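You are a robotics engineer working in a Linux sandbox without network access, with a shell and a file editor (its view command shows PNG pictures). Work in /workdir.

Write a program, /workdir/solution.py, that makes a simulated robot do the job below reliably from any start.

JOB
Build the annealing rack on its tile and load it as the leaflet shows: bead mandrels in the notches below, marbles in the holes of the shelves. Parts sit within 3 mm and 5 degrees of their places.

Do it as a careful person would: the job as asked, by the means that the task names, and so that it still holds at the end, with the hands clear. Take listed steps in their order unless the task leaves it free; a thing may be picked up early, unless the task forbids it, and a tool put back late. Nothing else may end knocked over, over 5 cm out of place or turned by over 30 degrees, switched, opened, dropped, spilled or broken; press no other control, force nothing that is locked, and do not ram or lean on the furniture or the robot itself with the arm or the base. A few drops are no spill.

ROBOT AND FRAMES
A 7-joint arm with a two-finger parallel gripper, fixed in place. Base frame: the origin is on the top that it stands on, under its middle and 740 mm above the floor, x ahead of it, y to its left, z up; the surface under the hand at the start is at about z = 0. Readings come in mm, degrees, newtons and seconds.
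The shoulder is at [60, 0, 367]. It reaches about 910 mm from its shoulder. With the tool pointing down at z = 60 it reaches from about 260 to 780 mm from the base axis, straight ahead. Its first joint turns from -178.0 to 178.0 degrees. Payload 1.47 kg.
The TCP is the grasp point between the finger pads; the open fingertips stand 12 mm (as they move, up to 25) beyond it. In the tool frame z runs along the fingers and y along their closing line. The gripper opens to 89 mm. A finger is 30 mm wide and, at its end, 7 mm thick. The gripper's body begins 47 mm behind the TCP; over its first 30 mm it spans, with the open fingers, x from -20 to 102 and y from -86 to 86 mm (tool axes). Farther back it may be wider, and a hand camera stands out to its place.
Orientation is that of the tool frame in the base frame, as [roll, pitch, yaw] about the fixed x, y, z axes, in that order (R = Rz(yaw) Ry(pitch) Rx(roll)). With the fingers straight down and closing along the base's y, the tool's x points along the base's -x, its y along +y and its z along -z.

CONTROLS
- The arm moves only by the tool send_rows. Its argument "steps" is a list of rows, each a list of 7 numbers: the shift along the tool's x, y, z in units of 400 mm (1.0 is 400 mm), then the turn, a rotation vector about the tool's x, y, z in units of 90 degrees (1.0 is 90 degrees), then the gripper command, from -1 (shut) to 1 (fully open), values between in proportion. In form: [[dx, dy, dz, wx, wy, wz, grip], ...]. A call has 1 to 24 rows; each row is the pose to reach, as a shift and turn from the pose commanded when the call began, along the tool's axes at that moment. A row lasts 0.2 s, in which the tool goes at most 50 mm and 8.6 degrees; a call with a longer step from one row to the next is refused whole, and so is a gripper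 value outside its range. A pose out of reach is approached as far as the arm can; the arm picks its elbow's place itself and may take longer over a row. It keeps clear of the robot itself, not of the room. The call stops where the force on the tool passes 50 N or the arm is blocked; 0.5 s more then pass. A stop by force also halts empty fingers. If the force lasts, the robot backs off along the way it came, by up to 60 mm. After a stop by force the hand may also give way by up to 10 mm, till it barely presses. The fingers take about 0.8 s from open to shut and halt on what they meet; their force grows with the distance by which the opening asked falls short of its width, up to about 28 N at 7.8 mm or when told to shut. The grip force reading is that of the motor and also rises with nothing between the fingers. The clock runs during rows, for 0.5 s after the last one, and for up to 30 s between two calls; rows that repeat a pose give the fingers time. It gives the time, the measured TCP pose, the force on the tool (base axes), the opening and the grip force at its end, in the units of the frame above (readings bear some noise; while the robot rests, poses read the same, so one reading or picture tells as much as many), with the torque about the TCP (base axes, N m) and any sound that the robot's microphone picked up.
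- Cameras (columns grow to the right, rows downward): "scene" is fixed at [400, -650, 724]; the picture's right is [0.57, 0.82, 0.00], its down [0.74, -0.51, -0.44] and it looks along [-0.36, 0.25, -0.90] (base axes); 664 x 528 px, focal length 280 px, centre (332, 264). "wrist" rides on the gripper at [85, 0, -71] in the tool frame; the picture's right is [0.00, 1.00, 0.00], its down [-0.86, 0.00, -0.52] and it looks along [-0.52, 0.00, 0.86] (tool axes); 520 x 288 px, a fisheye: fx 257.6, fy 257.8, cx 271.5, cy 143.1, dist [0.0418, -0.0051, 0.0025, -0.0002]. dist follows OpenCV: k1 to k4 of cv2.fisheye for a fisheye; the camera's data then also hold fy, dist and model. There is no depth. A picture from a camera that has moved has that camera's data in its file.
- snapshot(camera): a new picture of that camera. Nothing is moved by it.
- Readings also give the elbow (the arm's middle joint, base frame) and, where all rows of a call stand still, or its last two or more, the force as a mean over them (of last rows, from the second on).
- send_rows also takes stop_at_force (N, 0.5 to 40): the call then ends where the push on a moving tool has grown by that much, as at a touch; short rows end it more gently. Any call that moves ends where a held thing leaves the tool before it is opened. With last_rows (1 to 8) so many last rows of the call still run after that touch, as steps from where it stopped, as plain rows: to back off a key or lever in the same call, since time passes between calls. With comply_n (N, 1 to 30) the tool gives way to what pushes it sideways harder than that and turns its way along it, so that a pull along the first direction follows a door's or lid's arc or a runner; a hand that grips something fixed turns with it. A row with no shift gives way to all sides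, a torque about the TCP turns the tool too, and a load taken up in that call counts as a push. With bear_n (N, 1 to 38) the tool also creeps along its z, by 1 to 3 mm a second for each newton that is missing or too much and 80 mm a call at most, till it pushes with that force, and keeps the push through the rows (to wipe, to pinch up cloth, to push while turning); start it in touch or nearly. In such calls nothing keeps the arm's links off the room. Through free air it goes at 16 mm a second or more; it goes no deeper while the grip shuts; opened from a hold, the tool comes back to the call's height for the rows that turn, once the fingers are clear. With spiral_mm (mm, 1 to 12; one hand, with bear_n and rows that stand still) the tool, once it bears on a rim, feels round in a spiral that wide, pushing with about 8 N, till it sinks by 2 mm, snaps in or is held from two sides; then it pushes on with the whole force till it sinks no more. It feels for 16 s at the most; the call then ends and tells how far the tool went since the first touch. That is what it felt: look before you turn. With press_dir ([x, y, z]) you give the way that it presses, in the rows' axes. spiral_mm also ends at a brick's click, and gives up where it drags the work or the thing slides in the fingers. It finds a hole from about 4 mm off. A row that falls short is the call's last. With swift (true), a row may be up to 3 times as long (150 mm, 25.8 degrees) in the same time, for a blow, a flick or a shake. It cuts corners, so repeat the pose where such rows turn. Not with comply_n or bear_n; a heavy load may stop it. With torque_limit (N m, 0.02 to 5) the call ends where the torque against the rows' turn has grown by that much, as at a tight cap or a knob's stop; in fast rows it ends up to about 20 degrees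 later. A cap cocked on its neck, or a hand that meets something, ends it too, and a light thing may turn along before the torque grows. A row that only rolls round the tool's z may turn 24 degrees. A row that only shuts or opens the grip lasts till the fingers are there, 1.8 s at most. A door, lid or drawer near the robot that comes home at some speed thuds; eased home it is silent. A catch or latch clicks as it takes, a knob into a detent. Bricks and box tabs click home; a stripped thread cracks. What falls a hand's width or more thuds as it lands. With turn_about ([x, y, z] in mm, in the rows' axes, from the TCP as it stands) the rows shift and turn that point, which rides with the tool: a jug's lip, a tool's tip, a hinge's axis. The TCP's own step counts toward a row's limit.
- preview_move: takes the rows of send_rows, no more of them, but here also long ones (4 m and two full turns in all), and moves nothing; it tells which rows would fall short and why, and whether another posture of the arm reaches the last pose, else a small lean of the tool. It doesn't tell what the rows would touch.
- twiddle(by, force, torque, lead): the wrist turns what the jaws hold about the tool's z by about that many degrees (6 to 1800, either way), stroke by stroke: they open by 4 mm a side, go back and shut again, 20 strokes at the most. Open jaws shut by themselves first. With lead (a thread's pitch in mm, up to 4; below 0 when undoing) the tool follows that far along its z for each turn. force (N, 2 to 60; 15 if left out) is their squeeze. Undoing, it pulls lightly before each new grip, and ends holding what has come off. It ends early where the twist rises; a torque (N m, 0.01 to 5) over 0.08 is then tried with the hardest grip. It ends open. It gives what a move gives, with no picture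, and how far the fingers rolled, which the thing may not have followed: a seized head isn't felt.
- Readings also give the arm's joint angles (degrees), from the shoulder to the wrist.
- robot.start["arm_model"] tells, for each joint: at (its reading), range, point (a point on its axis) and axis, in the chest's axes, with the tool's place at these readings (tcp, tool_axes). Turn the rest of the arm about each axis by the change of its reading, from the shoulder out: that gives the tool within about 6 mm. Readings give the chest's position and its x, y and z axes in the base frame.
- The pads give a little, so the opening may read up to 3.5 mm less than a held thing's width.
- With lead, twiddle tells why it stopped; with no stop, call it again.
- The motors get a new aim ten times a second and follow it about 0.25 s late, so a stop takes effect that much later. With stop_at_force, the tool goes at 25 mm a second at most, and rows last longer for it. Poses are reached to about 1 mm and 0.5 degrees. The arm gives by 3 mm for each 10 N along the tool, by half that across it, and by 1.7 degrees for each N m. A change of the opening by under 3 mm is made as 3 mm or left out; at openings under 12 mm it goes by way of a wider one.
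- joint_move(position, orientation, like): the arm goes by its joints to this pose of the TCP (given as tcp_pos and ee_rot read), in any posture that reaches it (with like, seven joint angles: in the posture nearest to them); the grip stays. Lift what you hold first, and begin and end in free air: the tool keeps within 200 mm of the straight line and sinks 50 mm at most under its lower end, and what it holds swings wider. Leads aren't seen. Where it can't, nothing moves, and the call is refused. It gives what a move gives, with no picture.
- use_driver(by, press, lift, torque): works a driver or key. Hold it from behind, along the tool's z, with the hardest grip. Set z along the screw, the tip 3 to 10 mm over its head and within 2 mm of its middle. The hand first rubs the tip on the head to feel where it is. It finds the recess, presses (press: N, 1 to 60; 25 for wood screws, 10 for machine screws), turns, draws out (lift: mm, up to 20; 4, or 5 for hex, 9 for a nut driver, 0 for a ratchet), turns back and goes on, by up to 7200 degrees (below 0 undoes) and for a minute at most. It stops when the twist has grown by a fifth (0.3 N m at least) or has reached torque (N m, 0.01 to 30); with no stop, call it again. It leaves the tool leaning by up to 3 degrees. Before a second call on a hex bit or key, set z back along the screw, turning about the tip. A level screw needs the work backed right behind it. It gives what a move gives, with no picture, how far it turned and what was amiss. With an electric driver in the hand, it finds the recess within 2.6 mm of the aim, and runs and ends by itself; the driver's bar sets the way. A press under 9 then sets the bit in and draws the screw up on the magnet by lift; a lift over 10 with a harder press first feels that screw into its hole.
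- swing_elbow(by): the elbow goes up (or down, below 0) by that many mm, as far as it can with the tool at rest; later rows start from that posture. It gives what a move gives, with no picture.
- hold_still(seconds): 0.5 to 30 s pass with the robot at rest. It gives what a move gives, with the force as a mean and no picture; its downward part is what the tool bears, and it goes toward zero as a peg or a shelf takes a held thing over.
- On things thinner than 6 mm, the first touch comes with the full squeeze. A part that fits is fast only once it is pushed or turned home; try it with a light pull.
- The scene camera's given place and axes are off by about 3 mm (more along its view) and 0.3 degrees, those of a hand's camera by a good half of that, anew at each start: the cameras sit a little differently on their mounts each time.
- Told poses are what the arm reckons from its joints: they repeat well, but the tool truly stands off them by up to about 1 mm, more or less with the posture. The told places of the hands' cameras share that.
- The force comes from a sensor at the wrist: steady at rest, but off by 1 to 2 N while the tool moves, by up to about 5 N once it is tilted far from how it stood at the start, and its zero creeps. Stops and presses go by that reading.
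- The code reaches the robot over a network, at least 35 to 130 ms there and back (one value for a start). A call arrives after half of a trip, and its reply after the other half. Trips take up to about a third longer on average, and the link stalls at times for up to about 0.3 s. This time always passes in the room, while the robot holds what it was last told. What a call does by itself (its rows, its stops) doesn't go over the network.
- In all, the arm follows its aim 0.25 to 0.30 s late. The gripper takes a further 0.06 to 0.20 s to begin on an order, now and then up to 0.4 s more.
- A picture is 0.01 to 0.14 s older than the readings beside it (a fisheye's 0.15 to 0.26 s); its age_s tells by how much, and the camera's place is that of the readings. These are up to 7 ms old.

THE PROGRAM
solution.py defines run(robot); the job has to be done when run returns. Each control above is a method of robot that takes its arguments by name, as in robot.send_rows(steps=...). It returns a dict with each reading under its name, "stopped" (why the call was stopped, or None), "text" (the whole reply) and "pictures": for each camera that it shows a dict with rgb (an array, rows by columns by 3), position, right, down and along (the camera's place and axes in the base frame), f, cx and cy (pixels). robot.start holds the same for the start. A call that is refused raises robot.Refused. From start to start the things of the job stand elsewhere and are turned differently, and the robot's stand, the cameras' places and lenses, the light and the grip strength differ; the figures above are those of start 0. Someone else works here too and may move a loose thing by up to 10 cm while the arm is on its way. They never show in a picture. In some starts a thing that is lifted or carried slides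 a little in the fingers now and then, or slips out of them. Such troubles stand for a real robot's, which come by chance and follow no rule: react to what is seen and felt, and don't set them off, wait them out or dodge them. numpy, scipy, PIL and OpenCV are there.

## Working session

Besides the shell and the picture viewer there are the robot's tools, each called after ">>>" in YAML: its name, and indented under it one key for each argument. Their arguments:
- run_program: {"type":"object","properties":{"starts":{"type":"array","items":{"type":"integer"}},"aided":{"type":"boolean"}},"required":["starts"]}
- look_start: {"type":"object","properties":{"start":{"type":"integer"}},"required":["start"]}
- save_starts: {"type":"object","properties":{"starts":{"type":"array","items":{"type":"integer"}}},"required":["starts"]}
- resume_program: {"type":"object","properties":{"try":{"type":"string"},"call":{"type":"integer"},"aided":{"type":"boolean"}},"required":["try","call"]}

Start 0 reads:
t: 0.0
tcp_pos: [50.8, -398.7, 290.1]
ee_rot: [-180.0, 0.0, 179.9]
force: [0.0, 0.0, 0.0]
torque: [0.0, 0.0, 0.0]
finger_gap: 88.8
finger_force: 0.1
joint angles: [-95.5, -11.0, 4.1, 135.0, 1.0, 56.0, 88.0]
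elbow: [63.9, 3.9, 664.7]
chest position: [0.0, 0.2, 366.9]
chest axes: [[1.0, -0.0004, 0.0], [0.0004, 1.0, 0.0], [0.0, 0.0, 1.0]]
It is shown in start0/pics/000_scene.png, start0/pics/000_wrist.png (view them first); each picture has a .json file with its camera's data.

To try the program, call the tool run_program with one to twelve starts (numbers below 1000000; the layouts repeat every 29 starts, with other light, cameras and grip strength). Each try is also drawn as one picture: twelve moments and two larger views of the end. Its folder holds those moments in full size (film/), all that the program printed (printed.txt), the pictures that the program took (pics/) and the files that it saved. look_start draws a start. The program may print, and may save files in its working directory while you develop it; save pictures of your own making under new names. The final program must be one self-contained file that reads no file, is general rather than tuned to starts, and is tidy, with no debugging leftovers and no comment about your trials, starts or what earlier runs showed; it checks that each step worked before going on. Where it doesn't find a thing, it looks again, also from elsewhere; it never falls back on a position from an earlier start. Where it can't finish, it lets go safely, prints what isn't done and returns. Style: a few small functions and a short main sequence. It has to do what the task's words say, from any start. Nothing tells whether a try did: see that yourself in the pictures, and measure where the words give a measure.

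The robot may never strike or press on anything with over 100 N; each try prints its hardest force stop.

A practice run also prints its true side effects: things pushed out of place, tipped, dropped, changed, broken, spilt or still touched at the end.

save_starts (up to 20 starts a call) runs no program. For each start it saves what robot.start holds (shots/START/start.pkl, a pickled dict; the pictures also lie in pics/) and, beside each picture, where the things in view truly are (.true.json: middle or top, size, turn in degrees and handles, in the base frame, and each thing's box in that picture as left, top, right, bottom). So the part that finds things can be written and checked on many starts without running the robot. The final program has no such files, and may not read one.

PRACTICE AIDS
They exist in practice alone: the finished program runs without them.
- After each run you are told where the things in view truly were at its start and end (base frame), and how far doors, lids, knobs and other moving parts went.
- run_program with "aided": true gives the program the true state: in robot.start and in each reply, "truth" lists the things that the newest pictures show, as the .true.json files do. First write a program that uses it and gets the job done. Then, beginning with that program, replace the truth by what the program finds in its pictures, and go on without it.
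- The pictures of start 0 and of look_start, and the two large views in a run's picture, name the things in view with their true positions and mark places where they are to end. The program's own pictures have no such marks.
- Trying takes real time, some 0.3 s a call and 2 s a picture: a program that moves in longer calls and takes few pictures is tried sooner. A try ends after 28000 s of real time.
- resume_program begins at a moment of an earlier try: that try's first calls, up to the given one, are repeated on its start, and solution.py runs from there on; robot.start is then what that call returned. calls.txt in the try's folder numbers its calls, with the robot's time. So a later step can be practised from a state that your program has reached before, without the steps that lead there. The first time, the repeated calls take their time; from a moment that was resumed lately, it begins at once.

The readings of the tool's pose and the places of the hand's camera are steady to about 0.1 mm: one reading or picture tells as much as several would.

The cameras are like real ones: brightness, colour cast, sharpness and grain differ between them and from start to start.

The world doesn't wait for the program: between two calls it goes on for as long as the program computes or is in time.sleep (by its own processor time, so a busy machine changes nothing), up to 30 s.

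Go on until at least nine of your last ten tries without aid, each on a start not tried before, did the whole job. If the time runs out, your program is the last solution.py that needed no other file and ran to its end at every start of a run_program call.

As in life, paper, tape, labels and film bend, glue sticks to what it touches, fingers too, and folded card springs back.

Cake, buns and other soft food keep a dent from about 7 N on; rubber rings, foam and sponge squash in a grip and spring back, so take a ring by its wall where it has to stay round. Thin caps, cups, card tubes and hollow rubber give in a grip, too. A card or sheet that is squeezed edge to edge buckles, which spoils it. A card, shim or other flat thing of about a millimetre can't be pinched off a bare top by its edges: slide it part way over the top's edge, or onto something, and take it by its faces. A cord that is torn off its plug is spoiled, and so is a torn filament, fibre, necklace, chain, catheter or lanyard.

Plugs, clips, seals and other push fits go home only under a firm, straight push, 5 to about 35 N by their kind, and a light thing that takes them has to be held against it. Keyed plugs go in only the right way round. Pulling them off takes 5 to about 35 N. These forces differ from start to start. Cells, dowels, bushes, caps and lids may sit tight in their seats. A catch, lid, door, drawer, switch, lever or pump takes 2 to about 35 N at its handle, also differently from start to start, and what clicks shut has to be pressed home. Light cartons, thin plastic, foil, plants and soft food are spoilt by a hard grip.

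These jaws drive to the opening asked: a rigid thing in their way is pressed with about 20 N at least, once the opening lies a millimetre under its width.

```bash
cd /workdir; ls -laR . | head -50; cat start0/pics/*.json; nproc; python3 -V
```

```text
.:
total 16
drwxr-xr-x  4 agent agent 4096 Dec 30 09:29 .
drwxr-xr-x 22 root  root  4096 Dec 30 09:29 ..
drwxr-xr-x  2 agent agent 4096 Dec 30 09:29 pics
drwxr-xr-x  3 agent agent 4096 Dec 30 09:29 start0

./pics:
total 8
drwxr-xr-x 2 agent agent 4096 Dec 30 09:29 .
drwxr-xr-x 4 agent agent 4096 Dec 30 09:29 ..

./start0:
total 12
drwxr-xr-x 3 agent agent 4096 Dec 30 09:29 .
drwxr-xr-x 4 agent agent 4096 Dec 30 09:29 ..
drwxr-xr-x 2 agent agent 4096 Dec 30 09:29 pics

./start0/pics:
total 844
drwxr-xr-x 2 agent agent   4096 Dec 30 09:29 .
drwxr-xr-x 3 agent agent   4096 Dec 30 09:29 ..
-rw-r--r-- 1 agent agent    193 Jan  1  1970 000_scene.json
-rw-r--r-- 1 agent agent 602683 Jan  1  1970 000_scene.png
-rw-r--r-- 1 agent agent    267 Jan  1  1970 000_wrist.json
-rw-r--r-- 1 agent agent 239126 Jan  1  1970 000_wrist.png
{"position": [400.0, -650.0, 724.0], "right": [0.5723, 0.82, 0.0], "down": [0.7354, -0.5132, -0.4425], "along": [-0.3628, 0.2532, -0.8968], "f": 279.8, "cx": 332.0, "cy": 264.0, "age_s": 0.045}{"position": [-34.4, -398.9, 360.9], "right": [-0.0001, 1.0, 0.0], "down": [0.8562, 0.0001, 0.5167], "along": [0.5167, 0.0001, -0.8562], "f": 257.6, "cx": 271.5, "cy": 143.1, "fy": 257.8, "dist": [0.0418, -0.0051, 0.0025, -0.0002], "model": "fisheye", "age_s": 0.222}2
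Python 3.13.15
```

View /workdir/start0/pics/000_scene.png

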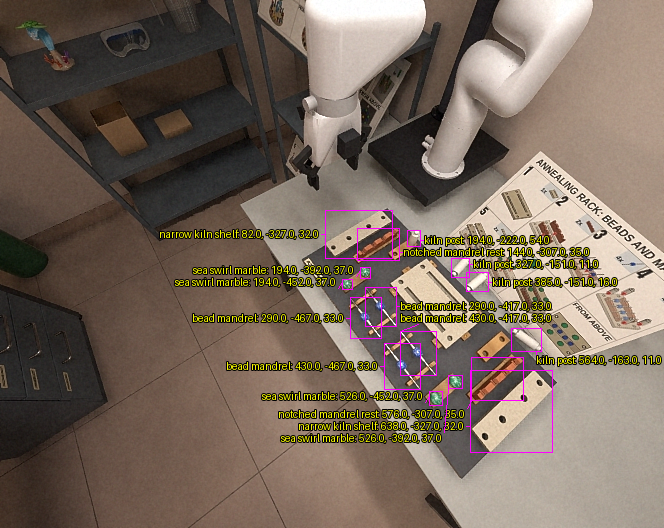

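View /workdir/start0/pics/000_wrist.png

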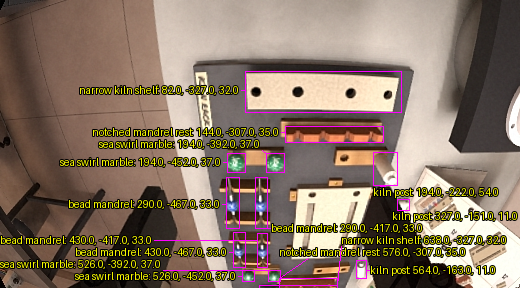

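>>> save_starts:
  starts: [0,1,2,3,4,5,6,7,8,9,10,11,12,13,14]

```text
shots/0: start.pkl, pics/000_scene.true.json, pics/000_wrist.true.json
shots/1: start.pkl, pics/000_scene.true.json, pics/000_wrist.true.json
shots/2: start.pkl, pics/000_scene.true.json, pics/000_wrist.true.json
shots/3: start.pkl, pics/000_scene.true.json, pics/000_wrist.true.json
shots/4: start.pkl, pics/000_scene.true.json, pics/000_wrist.true.json
shots/5: start.pkl, pics/000_scene.true.json, pics/000_wrist.true.json
shots/6: start.pkl, pics/000_scene.true.json, pics/000_wrist.true.json
shots/7: start.pkl, pics/000_scene.true.json, pics/000_wrist.true.json
shots/8: start.pkl, pics/000_scene.true.json, pics/000_wrist.true.json
shots/9: start.pkl, pics/000_scene.true.json, pics/000_wrist.true.json
shots/10: start.pkl, pics/000_scene.true.json, pics/000_wrist.true.json
shots/11: start.pkl, pics/000_scene.true.json, pics/000_wrist.true.json
shots/12: start.pkl, pics/000_scene.true.json, pics/000_wrist.true.json
shots/13: start.pkl, pics/000_scene.true.json, pics/000_wrist.true.json
shots/14: start.pkl, pics/000_scene.true.json, pics/000_wrist.true.json
```

>>> look_start:
  start: 1

```text
t: 0.0
tcp_pos: [451.6, 217.1, 276.3]
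ee_rot: [-180.0, 0.0, -179.9]
force: [0.0, 0.0, 0.0]
torque: [0.0, 0.0, 0.0]
finger_gap: 88.9
finger_force: 0.2
joint angles: [22.0, -0.7, 7.0, 126.5, 0.1, 54.2, -151.1]
elbow: [101.9, 24.0, 661.1]
chest position: [0.1, 0.2, 367.2]
chest axes: [[1.0, 0.0004, 0.0], [-0.0004, 1.0, 0.0], [0.0, 0.0, 1.0]]
pictures: runs/002_start1/pics/000_scene.png, runs/002_start1/pics/000_wrist.png
```

```bash
cd /workdir; ls -R shots/0 runs; cat shots/0/pics/000_scene.true.json; echo; cat shots/0/pics/000_wrist.true.json | head -c 1500; python3 -c "
import pickle
d=pickle.load(open('shots/0/start.pkl','rb'))
for k,v in d.items():
    if k!='pictures': print(k,v)
print({c:{k:(v if k!='rgb' else v.shape) for k,v in p.items()} for c,p in d['pictures'].items()})
"
```

```text
runs:
002_start1

runs/002_start1:
pics

runs/002_start1/pics:
000_scene.json
000_scene.png
000_wrist.json
000_wrist.png

shots/0:
pics
start.pkl

shots/0/pics:
000_scene.json
000_scene.png
000_scene.true.json
000_wrist.json
000_wrist.png
000_wrist.true.json
{"time_s": 0.0, "things": [{"name": "notched mandrel rest", "centre": [144.0, -307.0, 35.0], "size": [140.0, 12.0, 36.0], "yaw": 90.0, "tilt": 0, "foot_top_z": [17.0, 53.0], "box": [357, 228, 399, 260]}, {"name": "narrow kiln shelf", "centre": [82.0, -327.0, 32.0], "size": [206.0, 50.0, 12.0], "yaw": 90.0, "tilt": 0, "foot_top_z": [26.0, 38.0], "box": [325, 210, 392, 258]}, {"name": "notched mandrel rest", "centre": [576.0, -307.0, 35.0], "size": [140.0, 12.0, 36.0], "yaw": 90.0, "tilt": 0, "foot_top_z": [17.0, 53.0], "box": [471, 357, 523, 400]}, {"name": "narrow kiln shelf", "centre": [638.0, -327.0, 32.0], "size": [206.0, 50.0, 12.0], "yaw": 90.0, "tilt": 0, "foot_top_z": [26.0, 38.0], "box": [470, 370, 552, 452]}, {"name": "kiln post", "centre": [327.0, -151.0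, 11.0], "size": [22.0, 22.0, 72.0], "yaw": -171.0, "tilt": 90, "foot_top_z": [-5.0, 27.0], "box": [451, 258, 469, 277]}, {"name": "sea swirl marble", "centre": [194.0, -452.0, 37.0], "size": [28.0, 28.0, 28.0], "yaw": 0.0, "tilt": 0, "foot_top_z": [23.0, 51.0], "box": [342, 279, 352, 289]}, {"name": "bead mandrel", "centre": [290.0, -467.0, 33.0], "size": [124.0, 20.0, 20.0], "yaw": 0.0, "tilt": 0, "foot_top_z": [23.0, 43.0], "box": [350, 297, 381, 338]}, {"name": "kiln post", "centre": [385.0, -151.0, 16.0], "size": [22.0, 22.0, 72.0], "yaw": 7.0, "tilt": 77, "foot_top_z": [-5.0, 38.0], "box": [466, 272, 488, 291]}, {"name": "sea swirl marble", "centre": [526.0, -452.0, 37.0], "size": [28.0, 28.0, 28.0], "yaw": 0.0, "tilt": 0, "foot_top_z": [23.0, 51.0], "box": [429, 391, 442, 405]}, {"name": "bead mandrel", "centre": [430.0, -467.0, 33.0], "size": [124.0, 20.0, 20.0], "yaw": 0.0, "tilt": 0, "foot_top_z": [23.0, 43.0], "box": [384, 343, 420, 389]}, {"name": "kiln post", "centre": [194.0, -222.0, 54.0], "size": [22.0, 22.0, 72.0], "yaw": 0.0, "tilt": 0, "foot_top_z": [18.0, 90.0], "box": [407, 230, 420, 246]}, {"name": "sea swirl marble", "centre": [194.0, -392.0, 37.0], "size": [28.0, 28.0, 28.0], "yaw": 0.0, "tilt": 0, "foot_top_z": [23.0, 51.0], "box": [360, 267, 370, 278]}, {"name": "bead mandrel", "centre": [290.0, -417.0, 33.0], "size": [124.0, 20.0, 20.0], "yaw": 0.0, "tilt": 0, "foot_top_z": [23.0, 43.0], "box": [365, 287, 396, 326]}, {"name": "kiln post", "centre": [564.0, -163.0, 11.0], "size": [22.0, 22.0, 72.0], "yaw": -78.0, "tilt": 90, "foot_top_z": [-4.0, 26.0], "box": [511, 328, 541, 351]}, {"name": "sea swirl marble", "centre": [526.0, -392.0, 37.0], "size": [28.0, 28.0, 28.0], "yaw": 0.0, "tilt": 0, "foot_top_z": [23.0, 51.0], "box": [448, 375, 462, 388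]}, {"name": "bead mandrel", "centre": [430.0, -417.0, 33.0], "size": [124.0, 20.0, 20.0], "yaw": 0.0, "tilt": 0, "foot_top_z": [23.0, 43.0], "box": [400, 331, 436, 375]}]}
{"time_s": 0.0, "things": [{"name": "notched mandrel rest", "centre": [144.0, -307.0, 35.0], "size": [140.0, 12.0, 36.0], "yaw": 90.0, "tilt": 0, "foot_top_z": [17.0, 53.0], "box": [285, 126, 383, 142]}, {"name": "narrow kiln shelf", "centre": [82.0, -327.0, 32.0], "size": [206.0, 50.0, 12.0], "yaw": 90.0, "tilt": 0, "foot_top_z": [26.0, 38.0], "box": [245, 71, 401, 112]}, {"name": "notched mandrel rest", "centre": [576.0, -307.0, 35.0], "size": [140.0, 12.0, 36.0], "yaw": 90.0, "tilt": 0, "foot_top_z": [17.0, 53.0], "box": [279, 278, 337, 291]}, {"name": "narrow kiln shelf", "centre": [638.0, -327.0, 32.0], "size": [206.0, 50.0, 12.0], "yaw": 90.0, "tilt": 0, "foot_top_z": [26.0, 38.0], "box": [259, 285, 337, 300]}, {"name": "kiln post", "centre": [327.0, -151.0, 11.0], "size": [22.0, 22.0, 72.0], "yaw": -171.0, "tilt": 90, "foot_top_z": [-5.0, 27.0], "box": [397, 199, 409, 210]}, {"name": "sea swirl marble", "centre": [194.0, -452.0, 37.0], "size": [28.0, 28.0, 28.0], "yaw": 0.0, "tilt": 0, "foot_top_z": [23.0, 51.0], "box": [227, 153, 245, 172]}, {"name": "bead mandrel", "centre": [290.0, -467.0, 33.0], "size": [124.0, 20.0, 20.0], "yaw": 0.0, "tilt": 0, "foot_top_z": [23.0, 43.0], "box": [226, 177, 239, 228]}, {"name": "kiln post", "centre": [385.0, -151.0, 16.0], "size": [22.0, 22.0, 72.0], "yaw": 7.0, "tilt": 77, "foot_top_z": [-5.0, 38.0]}, {"name": "sea swirl marble", "centre": [526.0, -452.0, 37.0], "size": [28.0, 28.0, 28.0], "yaw": 0.0, "tilt": 0, "foot_top_z": [23stopped None
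text t: 0.0
tcp_pos: [50.8, -398.7, 290.1]
ee_rot: [-180.0, 0.0, 179.9]
force: [0.0, 0.0, 0.0]
torque: [0.0, 0.0, 0.0]
finger_gap: 88.8
finger_force: 0.1
joint angles: [-95.5, -11.0, 4.1, 135.0, 1.0, 56.0, 88.0]
elbow: [63.9, 3.9, 664.7]
chest position: [0.0, 0.2, 366.9]
chest axes: [[1.0, -0.0004, 0.0], [0.0004, 1.0, 0.0], [0.0, 0.0, 1.0]]
t 0.0
tcp_pos [50.8, -398.7, 290.1]
ee_rot [-180.0, 0.0, 179.9]
force [0.0, 0.0, 0.0]
torque [0.0, 0.0, 0.0]
finger_gap 88.8
finger_force 0.1
joint angles [-95.5, -11.0, 4.1, 135.0, 1.0, 56.0, 88.0]
elbow [63.9, 3.9, 664.7]
chest position [0.0, 0.2, 366.9]
chest axes [[1.0, -0.0004, 0.0], [0.0004, 1.0, 0.0], [0.0, 0.0, 1.0]]
arm_model {'at': [-95.51, -10.97, 4.08, 135.0, 0.96, 55.97, 88.04], 'range': [[-175.0, 175.0], [-116.0, 118.0], [-175.0, 175.0], [-3.0, 181.0], [-175.0, 175.0], [-95.0, 178.0], [-175.0, 175.0]], 'point': [[60.0, 0.0, 0.0], [60.0, 0.0, 0.0], [65.4, 55.5, 287.7], [64.1, 4.0, 297.6], [53.8, -323.0, 170.1], [53.8, -323.0, 170.1], [51.1, -398.9, 73.1]], 'axis': [[0.0, 0.0, 1.0], [0.9954, -0.0961, 0.0], [0.0183, 0.1895, 0.9817], [0.9996, -0.0263, -0.0135], [-0.0294, -0.8281, -0.5599], [0.9994, -0.0356, 0.0003], [0.0003, 0.0003, -1.0]], 'slides': [False, False, False, False, False, False, False], 'tcp': [51.2, -398.9, -76.7], 'tool_axes': [[-1.0, 0.0014, -0.0003], [0.0014, 1.0, 0.0003], [0.0003, 0.0003, -1.0]]}
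{'scene': {'position': array([ 400., -650.,  724.]), 'right': array([0.5723, 0.82  , 0.    ]), 'down': array([ 0.7354, -0.5132, -0.4425]), 'along': array([-0.3628,  0.2532, -0.8968]), 'f': 279.8, 'cx': 332.0, 'cy': 264.0, 'age_s': 0.045, 'rgb': (528, 664, 3)}, 'wrist': {'position': array([ -34.4, -398.9,  360.9]), 'right': array([-1.e-04,  1.e+00,  0.e+00]), 'down': array([8.562e-01, 1.000e-04, 5.167e-01]), 'along': array([ 5.167e-01,  1.000e-04, -8.562e-01]), 'f': 257.6, 'cx': 271.5, 'cy': 143.1, 'fy': 257.8, 'dist': array([ 0.0418, -0.0051,  0.0025, -0.0002]), 'model': 'fisheye', 'age_s': 0.222, 'rgb': (288, 520, 3)}}
```

View /workdir/runs/002_start1/pics/000_scene.png

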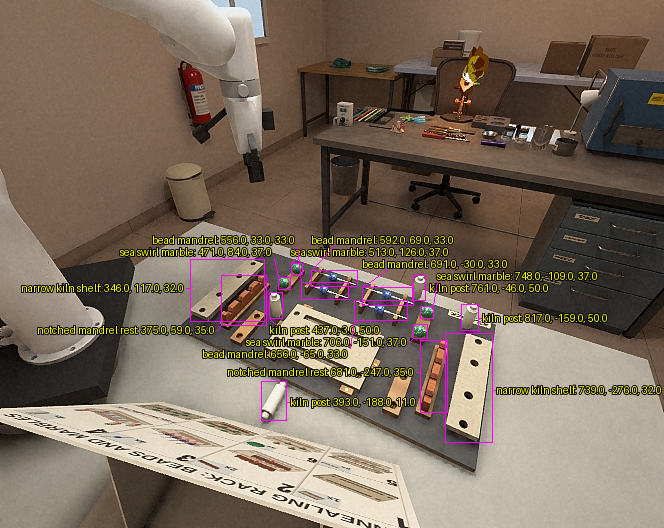

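```bash
cd /workdir; mkdir -p v; python3 -c "
from PIL import Image
for k in range(0,15,6):
    W=Image.new('RGB',(664*3,528*2))
    for i in range(6):
        if k+i<15: W.paste(Image.open(f'shots/{k+i}/pics/000_scene.png'),(664*(i%3),528*(i//3)))
    W.save(f'v/sc{k}.png')
W=Image.new('RGB',(520*3,288*5))
for i in range(15): W.paste(Image.open(f'shots/{i}/pics/000_wrist.png'),(520*(i%3),288*(i//3)))
W.save('v/wr.png')
im=Image.open('shots/0/pics/000_scene.png').crop((280,140,664,490)).resize((384*4,350*4),Image.LANCZOS); im.save('v/a.png')
"
```

```text
(no output)
```

View /workdir/v/sc0.png

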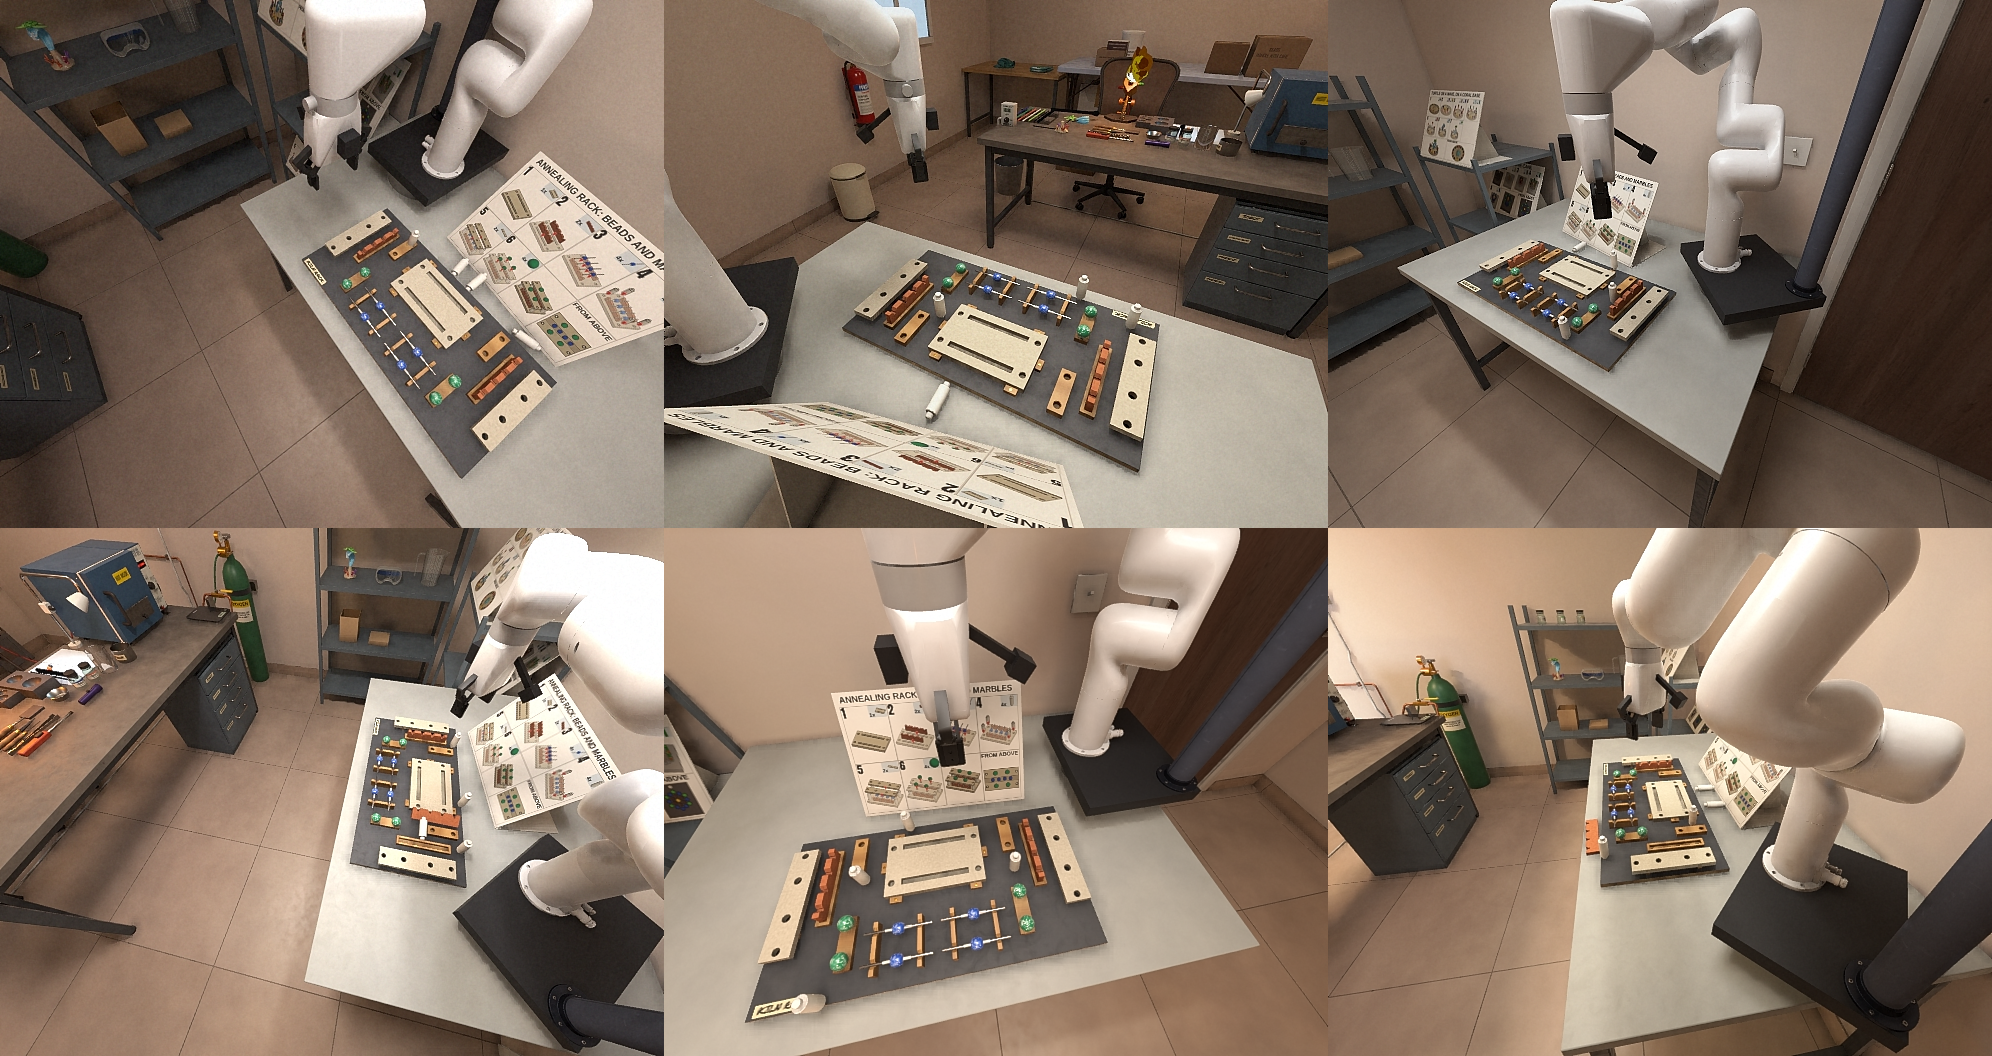

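View /workdir/v/a.png

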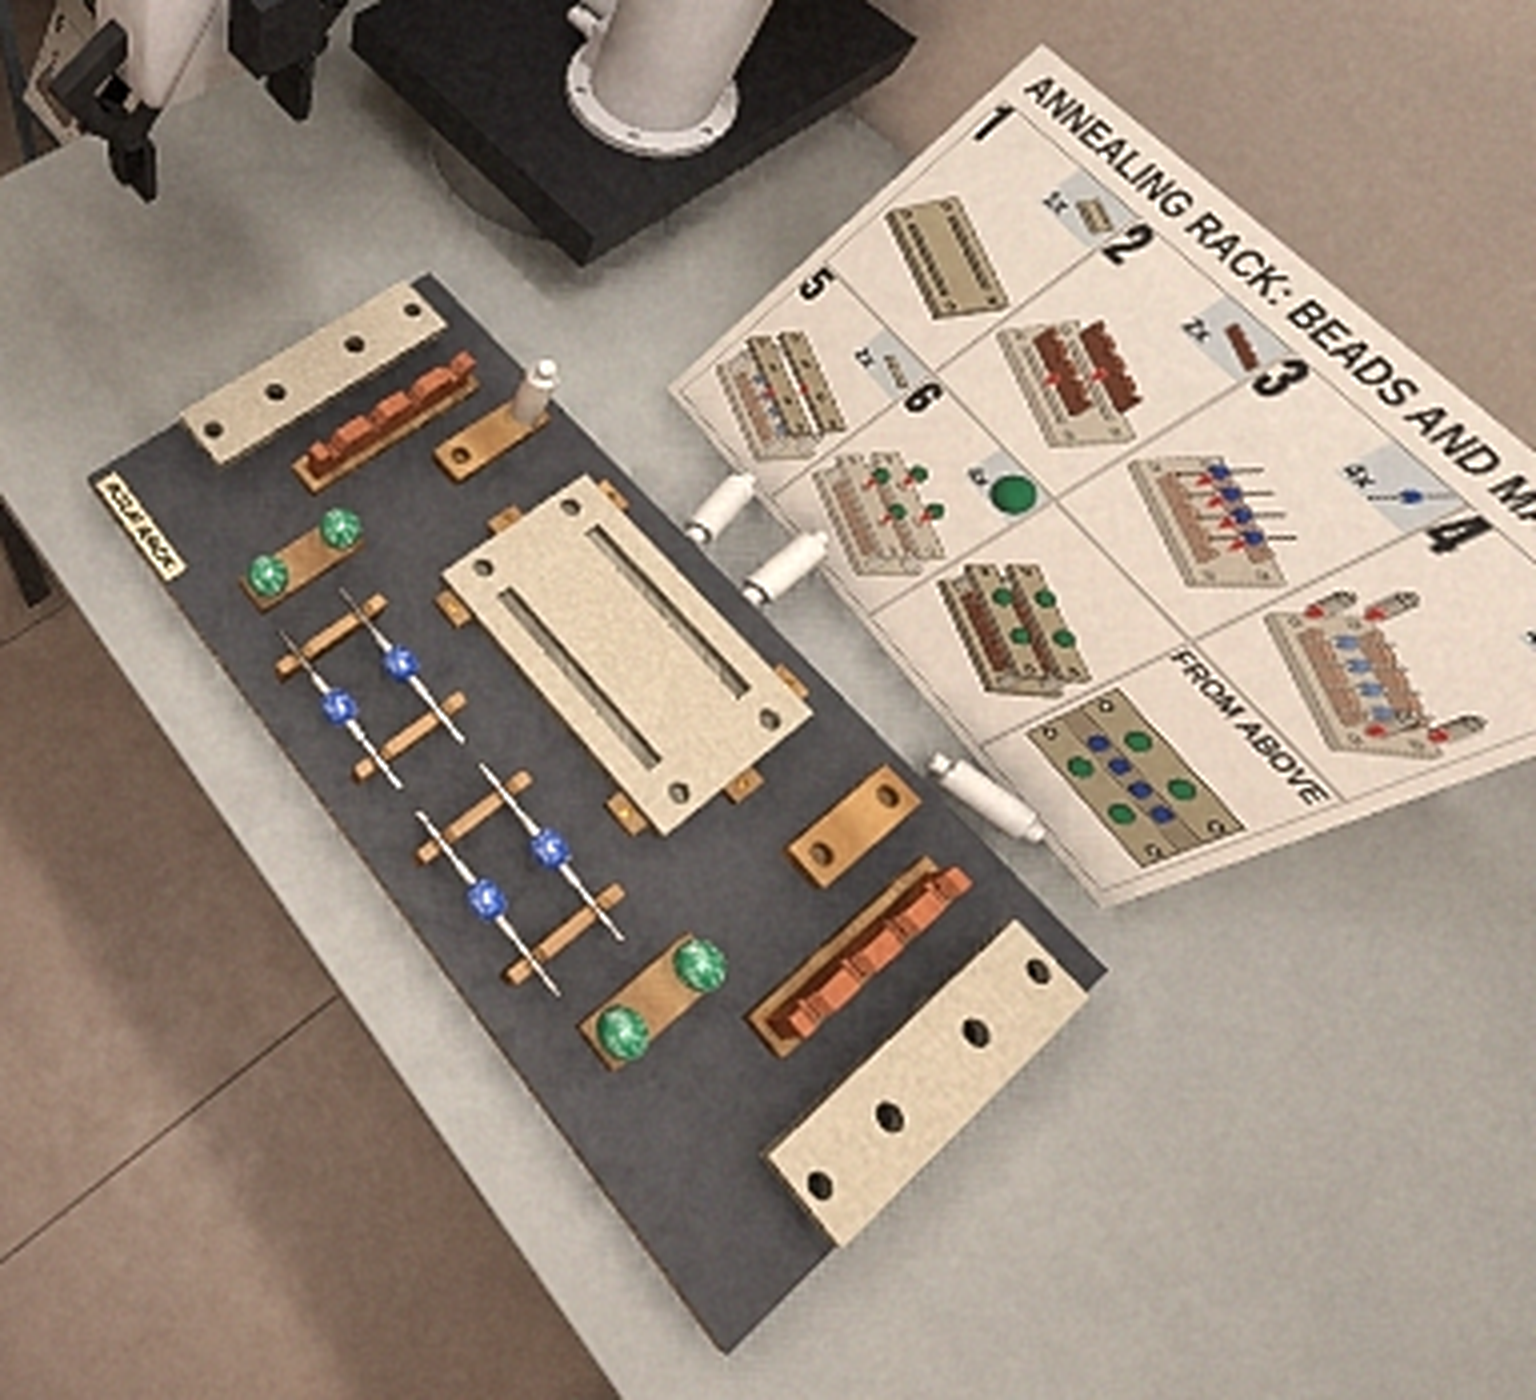

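View /workdir/v/wr.png

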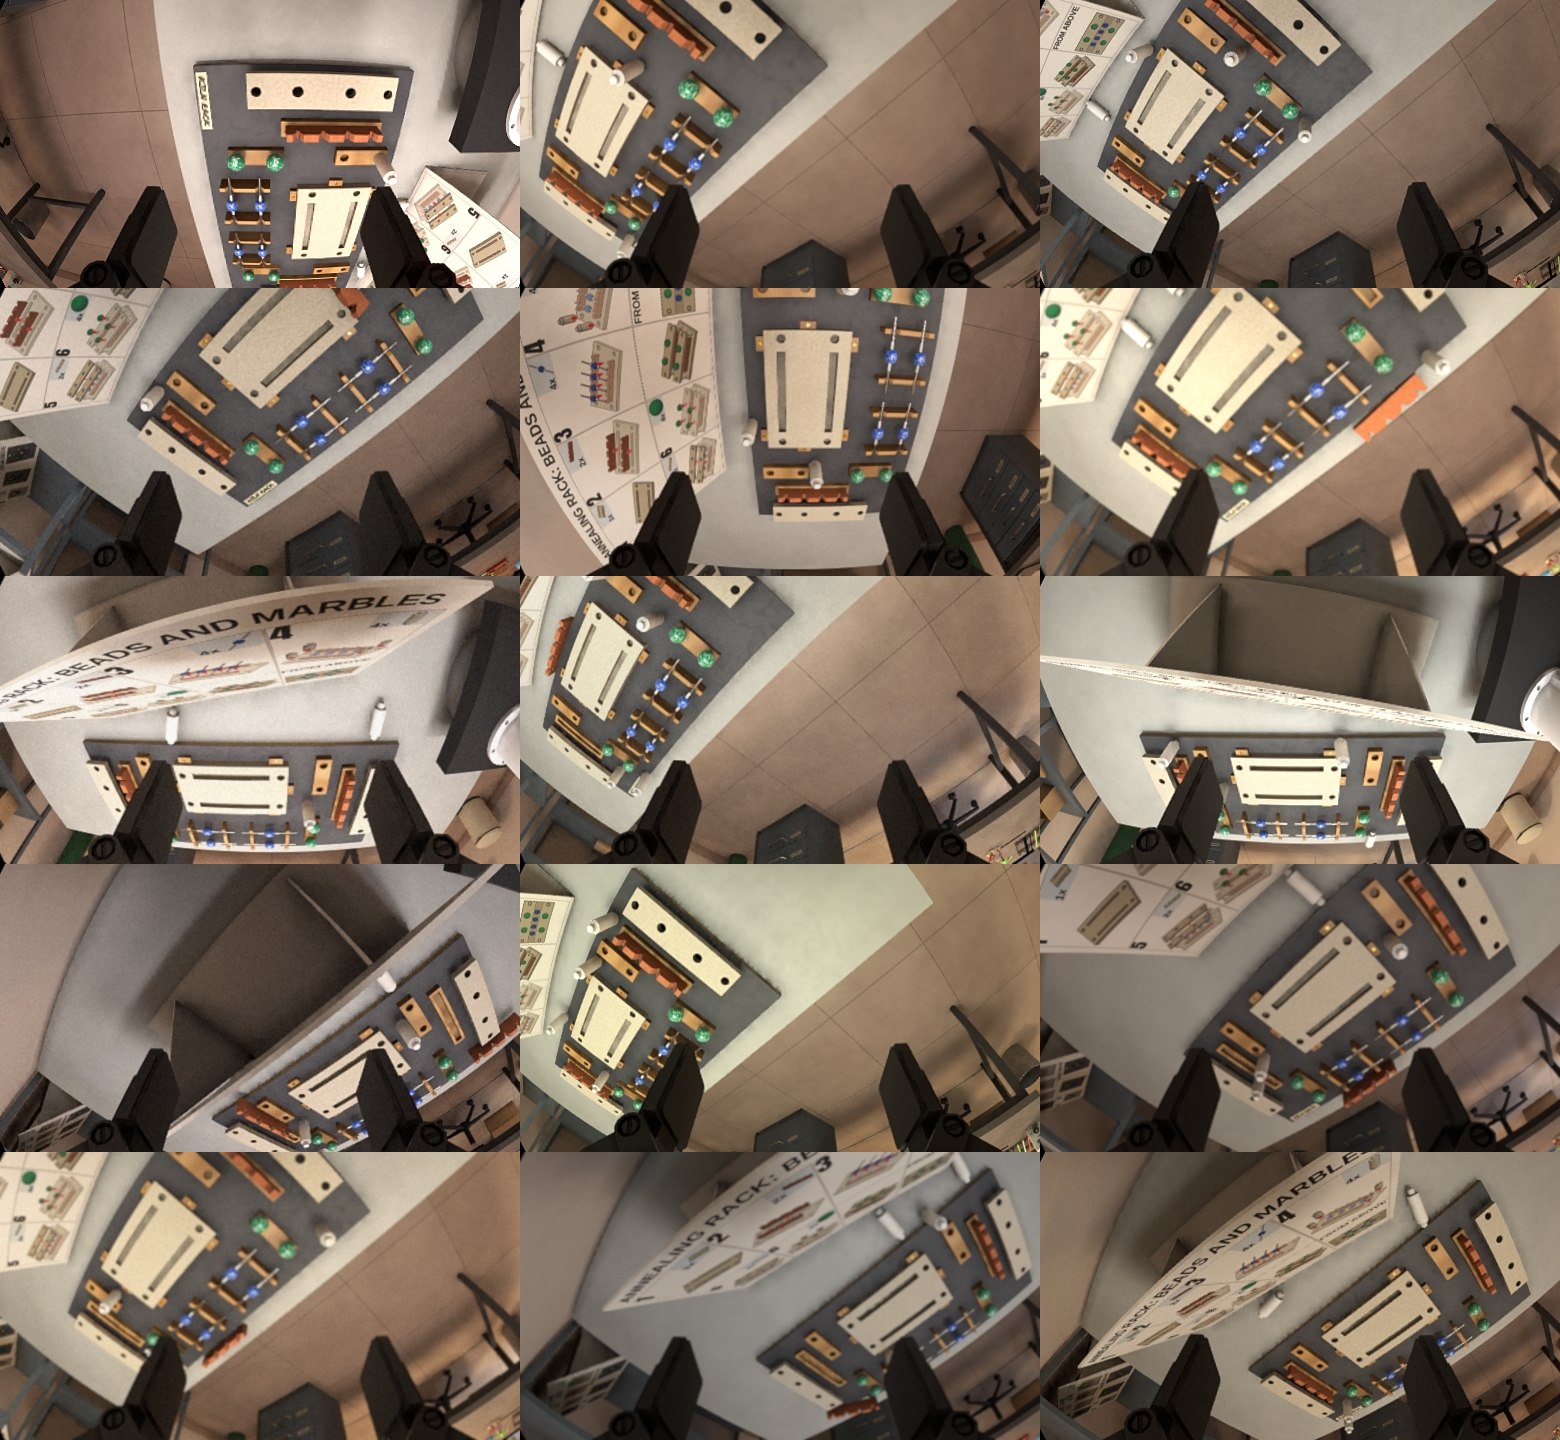

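>>> save_starts:
  starts: [15,16,17,18,19,20,21,22,23,24,25,26,27,28,29,30,31,32,33,34]

```text
shots/15: start.pkl, pics/000_scene.true.json, pics/000_wrist.true.json
shots/16: start.pkl, pics/000_scene.true.json, pics/000_wrist.true.json
shots/17: start.pkl, pics/000_scene.true.json, pics/000_wrist.true.json
shots/18: start.pkl, pics/000_scene.true.json, pics/000_wrist.true.json
shots/19: start.pkl, pics/000_scene.true.json, pics/000_wrist.true.json
shots/20: start.pkl, pics/000_scene.true.json, pics/000_wrist.true.json
shots/21: start.pkl, pics/000_scene.true.json, pics/000_wrist.true.json
shots/22: start.pkl, pics/000_scene.true.json, pics/000_wrist.true.json
shots/23: start.pkl, pics/000_scene.true.json, pics/000_wrist.true.json
shots/24: start.pkl, pics/000_scene.true.json, pics/000_wrist.true.json
shots/25: start.pkl, pics/000_scene.true.json, pics/000_wrist.true.json
shots/26: start.pkl, pics/000_scene.true.json, pics/000_wrist.true.json
shots/27: start.pkl, pics/000_scene.true.json, pics/000_wrist.true.json
shots/28: start.pkl, pics/000_scene.true.json, pics/000_wrist.true.json
shots/29: start.pkl, pics/000_scene.true.json, pics/000_wrist.true.json
shots/30: start.pkl, pics/000_scene.true.json, pics/000_wrist.true.json
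shots/31: start.pkl, pics/000_scene.true.json, pics/000_wrist.true.json
shots/32: start.pkl, pics/000_scene.true.json, pics/000_wrist.true.json
shots/33: start.pkl, pics/000_scene.true.json, pics/000_wrist.true.json
shots/34: start.pkl, pics/000_scene.true.json, pics/000_wrist.true.json
```

```bash
cd /workdir; cat > tab.py <<'E'
import json,numpy as np,pickle,sys
def things(s):
    T=[]
    for c in('scene','wrist'):
        for t in json.load(open(f'shots/{s}/pics/000_{c}.true.json'))['things']:
            if not any(u['name']==t['name'] and u['centre']==t['centre'] for u in T): T.append(t)
    return T
def frame(T):
    m=np.array([t['centre'][:2] for t in T if 'marble' in t['name']])
    sh=np.array([t['centre'][:2] for t in T if 'shelf' in t['name']])
    c=sh.mean(0); y=c-m.mean(0); 
    x=sh[1]-sh[0]; x/=np.linalg.norm(x)
    if x[0]*y[1]-x[1]*y[0]<0: x=-x
    y=np.array([-x[1],x[0]])
    return c+y*40,x,y
if __name__=='__main__':
  for s in range(35):
    T=things(s); o,x,y=frame(T); a=np.degrees(np.arctan2(x[1],x[0]))
    d=pickle.load(open(f'shots/{s}/start.pkl','rb'))
    L=lambda p:(round(float((np.array(p[:2])-o)@x)),round(float((np.array(p[:2])-o)@y)),round(float(p[2])))
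    print(f"S{s} o={o.round()} a={a:.1f} base={L([0,0,0])[:2]} tcp={L(d['tcp_pos'])} yaw={(d['ee_rot'][2]-a+180)%360-180:.0f} cam={L(d['pictures']['scene']['position'])} n={len(T)}")
    if s<29:
      print('    ',' '.join(f"{t['name'].split()[-1][0].upper()}{L(t['centre'])}y{(t['yaw']-a+180)%360-180:.0f}t{t['tilt']}" for t in T if 'post' in t['name'] or 'rest' in t['name']))
    if s in(0,1,5): print('    ',[(t['name'].split()[-1],L(t['centre'])) for t in T if not('post' in t['name'] or 'rest' in t['name'])])
E
python3 tab.py
```

```text
S0 o=[ 360. -287.] a=0.0 base=(-360, 287) tcp=(-309, -112, 290) yaw=180 cam=(40, -363, 724) n=16
     R(-216, -20, 35)y90t0 R(216, -20, 35)y90t0 P(-33, 136, 11)y-171t90 P(25, 136, 16)y7t77 P(-166, 65, 54)y0t0 P(204, 124, 11)y-78t90
     [('shelf', (-278, -40, 32)), ('shelf', (278, -40, 32)), ('marble', (-166, -165, 37)), ('mandrel', (-70, -180, 33)), ('marble', (166, -165, 37)), ('mandrel', (70, -180, 33)), ('marble', (-166, -105, 37)), ('mandrel', (-70, -130, 33)), ('marble', (166, -105, 37)), ('mandrel', (70, -130, 33))]
S1 o=[ 514. -108.] a=135.0 base=(440, 287) tcp=(274, -185, 276) yaw=45 cam=(-197, 358, 564) n=16
     R(-216, -19, 35)y90t0 R(216, -19, 35)y90t0 P(-131, -218, 50)y-19t0 P(133, -24, 50)y100t0 P(-250, -178, 50)y174t0 P(29, 142, 11)y5t90
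     [('shelf', (-278, -40, 32)), ('shelf', (278, -40, 32)), ('marble', (-166, -164, 37)), ('mandrel', (-70, -180, 33)), ('marble', (166, -164, 37)), ('mandrel', (70, -180, 33)), ('marble', (-166, -105, 37)), ('mandrel', (-70, -131, 33)), ('marble', (166, -105, 37)), ('mandrel', (70, -129, 33))]
S2 o=[ 479. -144.] a=135.1 base=(441, 236) tcp=(256, -123, 362) yaw=45 cam=(616, -506, 564) n=16
     R(-216, -20, 35)y90t0 R(216, -20, 35)y90t0 P(75, 97, 50)y27t0 P(164, -203, 50)y92t0 P(-141, 149, 11)y-177t90 P(181, -38, 50)y100t0
S3 o=[443. -38.] a=135.0 base=(340, 287) tcp=(-19, -5, 339) yaw=45 cam=(538, -222, 724) n=16
     R(-216, -20, 35)y90t0 R(120, 12, 29)y-91t55 P(53, 94, 50)y-20t0 P(211, 84, 50)y12t0 P(-204, 80, 50)y159t0 P(168, -23, 28)y-95t82
S4 o=[490. 237.] a=180.0 base=(490, 237) tcp=(79, 25, 341) yaw=0 cam=(90, -263, 564) n=16
     R(-216, -20, 35)y90t0 R(216, -20, 35)y90t0 P(-194, -216, 50)y81t0 P(169, -49, 50)y135t0 P(-148, -21, 50)y50t0 P(-57, 94, 50)y-177t0
S5 o=[ 479. -144.] a=135.1 base=(441, 236) tcp=(105, -83, 314) yaw=45 cam=(758, -153, 564) n=16
     R(-216, -20, 35)y90t0 R(128, -248, 6)y-176t90 P(39, 148, 11)y-4t90 P(-64, 145, 11)y179t90 P(136, 46, 50)y146t0 P(226, -210, 50)y87t0
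     [('shelf', (-278, -40, 32)), ('shelf', (278, -40, 32)), ('marble', (-166, -165, 37)), ('mandrel', (-70, -181, 33)), ('marble', (166, -166, 37)), ('mandrel', (70, -180, 33)), ('marble', (-165, -105, 37)), ('mandrel', (-70, -130, 33)), ('marble', (166, -106, 37)), ('mandrel', (70, -130, 33))]
S6 o=[ 237. -490.] a=90.0 base=(490, 237) tcp=(74, 280, 296) yaw=90 cam=(-160, 17, 724) n=16
     R(-216, -20, 35)y90t0 R(216, -20, 35)y90t0 P(-162, -41, 50)y28t0 P(146, -39, 50)y172t0 P(-96, 137, 11)y165t90 P(254, 147, 11)y0t90
S7 o=[479. -73.] a=135.1 base=(390, 287) tcp=(284, -237, 347) yaw=45 cam=(-246, 358, 564) n=16
     R(-39, 108, 18)y1t0 R(216, -20, 35)y90t0 P(-178, -213, 50)y-31t0 P(160, -59, 50)y118t0 P(-215, -153, 50)y79t0 P(167, 65, 54)y-0t0
S8 o=[ 287. -440.] a=90.0 base=(440, 287) tcp=(48, 284, 316) yaw=90 cam=(-210, -113, 564) n=16
     R(-216, -20, 35)y90t0 R(216, -20, 35)y90t0 P(-137, -21, 50)y-101t0 P(99, 97, 50)y-103t0 P(-220, 86, 50)y-89t0 P(201, -219, 25)y0t90
S9 o=[ 514. -179.] a=135.0 base=(490, 237) tcp=(85, 305, 281) yaw=45 cam=(667, -505, 724) n=16
     R(-196, 41, 32)y91t0 R(294, -164, 32)y179t0 P(-154, -42, 50)y-59t0 P(161, 135, 20)y-149t67 P(-222, -191, 50)y172t0 P(139, 43, 50)y75t0
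S10 o=[ 514. -108.] a=135.0 base=(440, 287) tcp=(408, -146, 315) yaw=45 cam=(511, -349, 564) n=16
     R(-216, -19, 35)y90t0 R(216, -19, 35)y90t0 P(-151, -53, 50)y-154t0 P(133, 71, 50)y55t0 P(-64, 99, 50)y157t0 P(226, 80, 50)y94t0
S11 o=[ 549. -144.] a=135.0 base=(490, 287) tcp=(70, 92, 322) yaw=45 cam=(794, -328, 724) n=16
     R(-73, -218, 32)y5t0 R(216, -20, 35)y90t0 P(-170, -21, 50)y-121t0 P(138, -6, 50)y-57t0 P(-216, -47, 53)y-52t0 P(100, 135, 11)y-178t90
S12 o=[ 514. -108.] a=135.0 base=(440, 287) tcp=(194, -104, 350) yaw=45 cam=(744, -328, 564) n=16
     R(-84, -234, 18)y0t0 R(216, -19, 35)y90t0 P(-139, 12, 50)y111t0 P(242, 149, 11)y-4t90 P(-226, -146, 25)y1t90 P(228, -183, 50)y121t0
S13 o=[ 479. -144.] a=135.1 base=(441, 236) tcp=(-13, 279, 354) yaw=45 cam=(864, -259, 724) n=16
     R(-257, -194, 32)y-27t0 R(216, -20, 35)y90t0 P(88, 145, 11)y4t90 P(150, 111, 36)y-178t0 P(-79, -93, 50)y96t0 P(252, 146, 11)y178t90
S14 o=[ 549. -144.] a=135.0 base=(490, 287) tcp=(58, 255, 352) yaw=45 cam=(-146, 357, 564) n=16
     R(-216, -20, 35)y90t0 R(216, -20, 35)y90t0 P(-214, -147, 50)y-95t0 P(-129, 178, 11)y94t90 P(-247, -191, 50)y56t0 P(186, 135, 11)y-15t90
S15 o=[ 514. -108.] a=135.0 base=(440, 287) tcp=(156, -78, 286) yaw=45 cam=(758, -102, 564) n=16
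     R(-216, -19, 35)y90t0 R(216, -19, 35)y90t0 P(-100, 141, 11)y6t90 P(209, 96, 50)y132t0 P(-70, -217, 50)y-76t0 P(-45, 89, 50)y-2t0
S16 o=[ 237. -390.] a=90.0 base=(390, 237) tcp=(365, -225, 324) yaw=90 cam=(-260, -163, 724) n=16
     R(-216, -20, 35)y90t0 R(216, -20, 35)y90t0 P(-228, 90, 50)y-170t0 P(-14, -218, 50)y-7t0 P(-245, -177, 50)y-103t0 P(223, 160, 11)y-172t90
S17 o=[ 479. -214.] a=135.0 base=(490, 187) tcp=(-22, 269, 287) yaw=45 cam=(808, -202, 724) n=16
     R(-216, -20, 35)y90t0 R(216, -20, 35)y90t0 P(-278, -185, 50)y-178t0 P(135, 89, 50)y129t0 P(-166, -55, 50)y158t0 P(5, 95, 50)y-31t0
S18 o=[ 237. -390.] a=90.0 base=(390, 237) tcp=(11, 119, 260) yaw=90 cam=(-260, 17, 724) n=16
     R(-216, -20, 35)y90t0 R(216, -20, 35)y90t0 P(-136, -21, 50)y46t0 P(174, -36, 50)y149t0 P(-118, 41, 35)y85t63 P(27, 136, 11)y-178t89
S19 o=[ 443. -108.] a=135.0 base=(390, 237) tcp=(-56, 113, 348) yaw=45 cam=(588, -272, 724) n=16
     R(-216, -19, 35)y90t0 R(216, -20, 35)y90t0 P(-180, -63, 50)y-8t0 P(62, 134, 21)y36t62 P(-209, -184, 50)y68t0 P(138, -30, 50)y44t0
S20 o=[ 237. -490.] a=90.0 base=(490, 237) tcp=(376, -212, 333) yaw=90 cam=(-160, -163, 564) n=16
     R(-216, -20, 35)y90t0 R(216, -20, 35)y90t0 P(154, -26, 50)y-159t0 P(206, 143, 11)y-178t90 P(-89, 138, 11)y-1t90 P(91, -91, 50)y171t0
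S21 o=[440. 287.] a=180.0 base=(440, 287) tcp=(183, -72, 288) yaw=0 cam=(220, -363, 564) n=16
     R(-216, -20, 35)y90t0 R(216, -20, 35)y90t0 P(-141, -22, 50)y-36t0 P(205, 88, 50)y-27t0 P(-48, 143, 11)y-171t90 P(172, -32, 50)y-87t0
S22 o=[ 514. -108.] a=135.0 base=(440, 287) tcp=(338, -237, 353) yaw=45 cam=(758, -102, 724) n=16
     R(-216, -19, 35)y90t0 R(216, -19, 35)y90t0 P(-279, -180, 50)y-77t0 P(264, 96, 50)y-89t0 P(-166, 145, 11)y1t90 P(48, 112, 36)y77t0
S23 o=[ 514. -108.] a=135.0 base=(440, 287) tcp=(410, -221, 320) yaw=45 cam=(758, -102, 564) n=16
     R(-216, -19, 35)y90t0 R(216, -19, 35)y90t0 P(-209, -237, 36)y151t0 P(250, 92, 50)y59t0 P(-111, 99, 50)y-25t0 P(-18, 147, 11)y177t90
S24 o=[ 460. -187.] a=0.0 base=(-460, 187) tcp=(-218, -142, 299) yaw=180 cam=(-60, -463, 724) n=16
     R(-205, -173, 32)y86t0 R(216, -20, 35)y90t0 P(-207, 9, 47)y-121t40 P(140, -52, 50)y101t0 P(-140, 151, 11)y-177t90 P(258, -193, 50)y-86t0
S25 o=[ 287. -440.] a=90.0 base=(440, 287) tcp=(27, 152, 362) yaw=90 cam=(940, -113, 724) n=16
     R(-216, -20, 35)y90t0 R(216, -20, 35)y90t0 P(-225, 143, 11)y132t90 P(205, 95, 50)y-33t0 P(76, 143, 11)y0t90 P(131, -26, 50)y-93t0
S26 o=[ 514. -108.] a=135.0 base=(440, 287) tcp=(222, -121, 314) yaw=45 cam=(617, -455, 564) n=16
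     R(-216, -19, 35)y90t0 R(216, -19, 35)y90t0 P(-216, -214, 50)y-121t0 P(217, -194, 50)y-150t0 P(130, -62, 50)y86t0 P(201, 84, 50)y108t0
S27 o=[ 514. -108.] a=135.0 base=(440, 287) tcp=(31, 310, 358) yaw=45 cam=(617, -455, 724) n=16
     R(-216, -19, 35)y90t0 R(216, -19, 35)y90t0 P(-220, 97, 50)y45t0 P(-1, 147, 11)y4t90 P(-145, 99, 50)y-56t0 P(225, 81, 50)y109t0
S28 o=[ 237. -390.] a=90.0 base=(390, 237) tcp=(-60, 175, 302) yaw=90 cam=(-110, -163, 564) n=16
     R(-216, -20, 35)y90t0 R(216, -20, 35)y90t0 P(57, -216, 50)y-81t0 P(144, -53, 50)y-55t0 P(-148, 90, 50)y81t0 P(194, 92, 50)y124t0
S29 o=[ 360. -287.] a=0.0 base=(-360, 287) tcp=(99, 231, 267) yaw=-180 cam=(-310, -363, 724) n=16
S30 o=[ 514. -108.] a=135.0 base=(440, 287) tcp=(140, 2, 348) yaw=45 cam=(511, -349, 724) n=16
S31 o=[ 479. -144.] a=135.1 base=(441, 236) tcp=(165, -136, 361) yaw=45 cam=(864, -259, 724) n=16
S32 o=[443. -38.] a=135.0 base=(340, 287) tcp=(-21, 259, 261) yaw=45 cam=(517, -456, 564) n=16
S33 o=[490. 237.] a=180.0 base=(490, 237) tcp=(29, 183, 356) yaw=0 cam=(440, -263, 564) n=16
S34 o=[ 479. -144.] a=135.1 base=(441, 236) tcp=(383, -203, 268) yaw=45 cam=(-196, 308, 564) n=16
```

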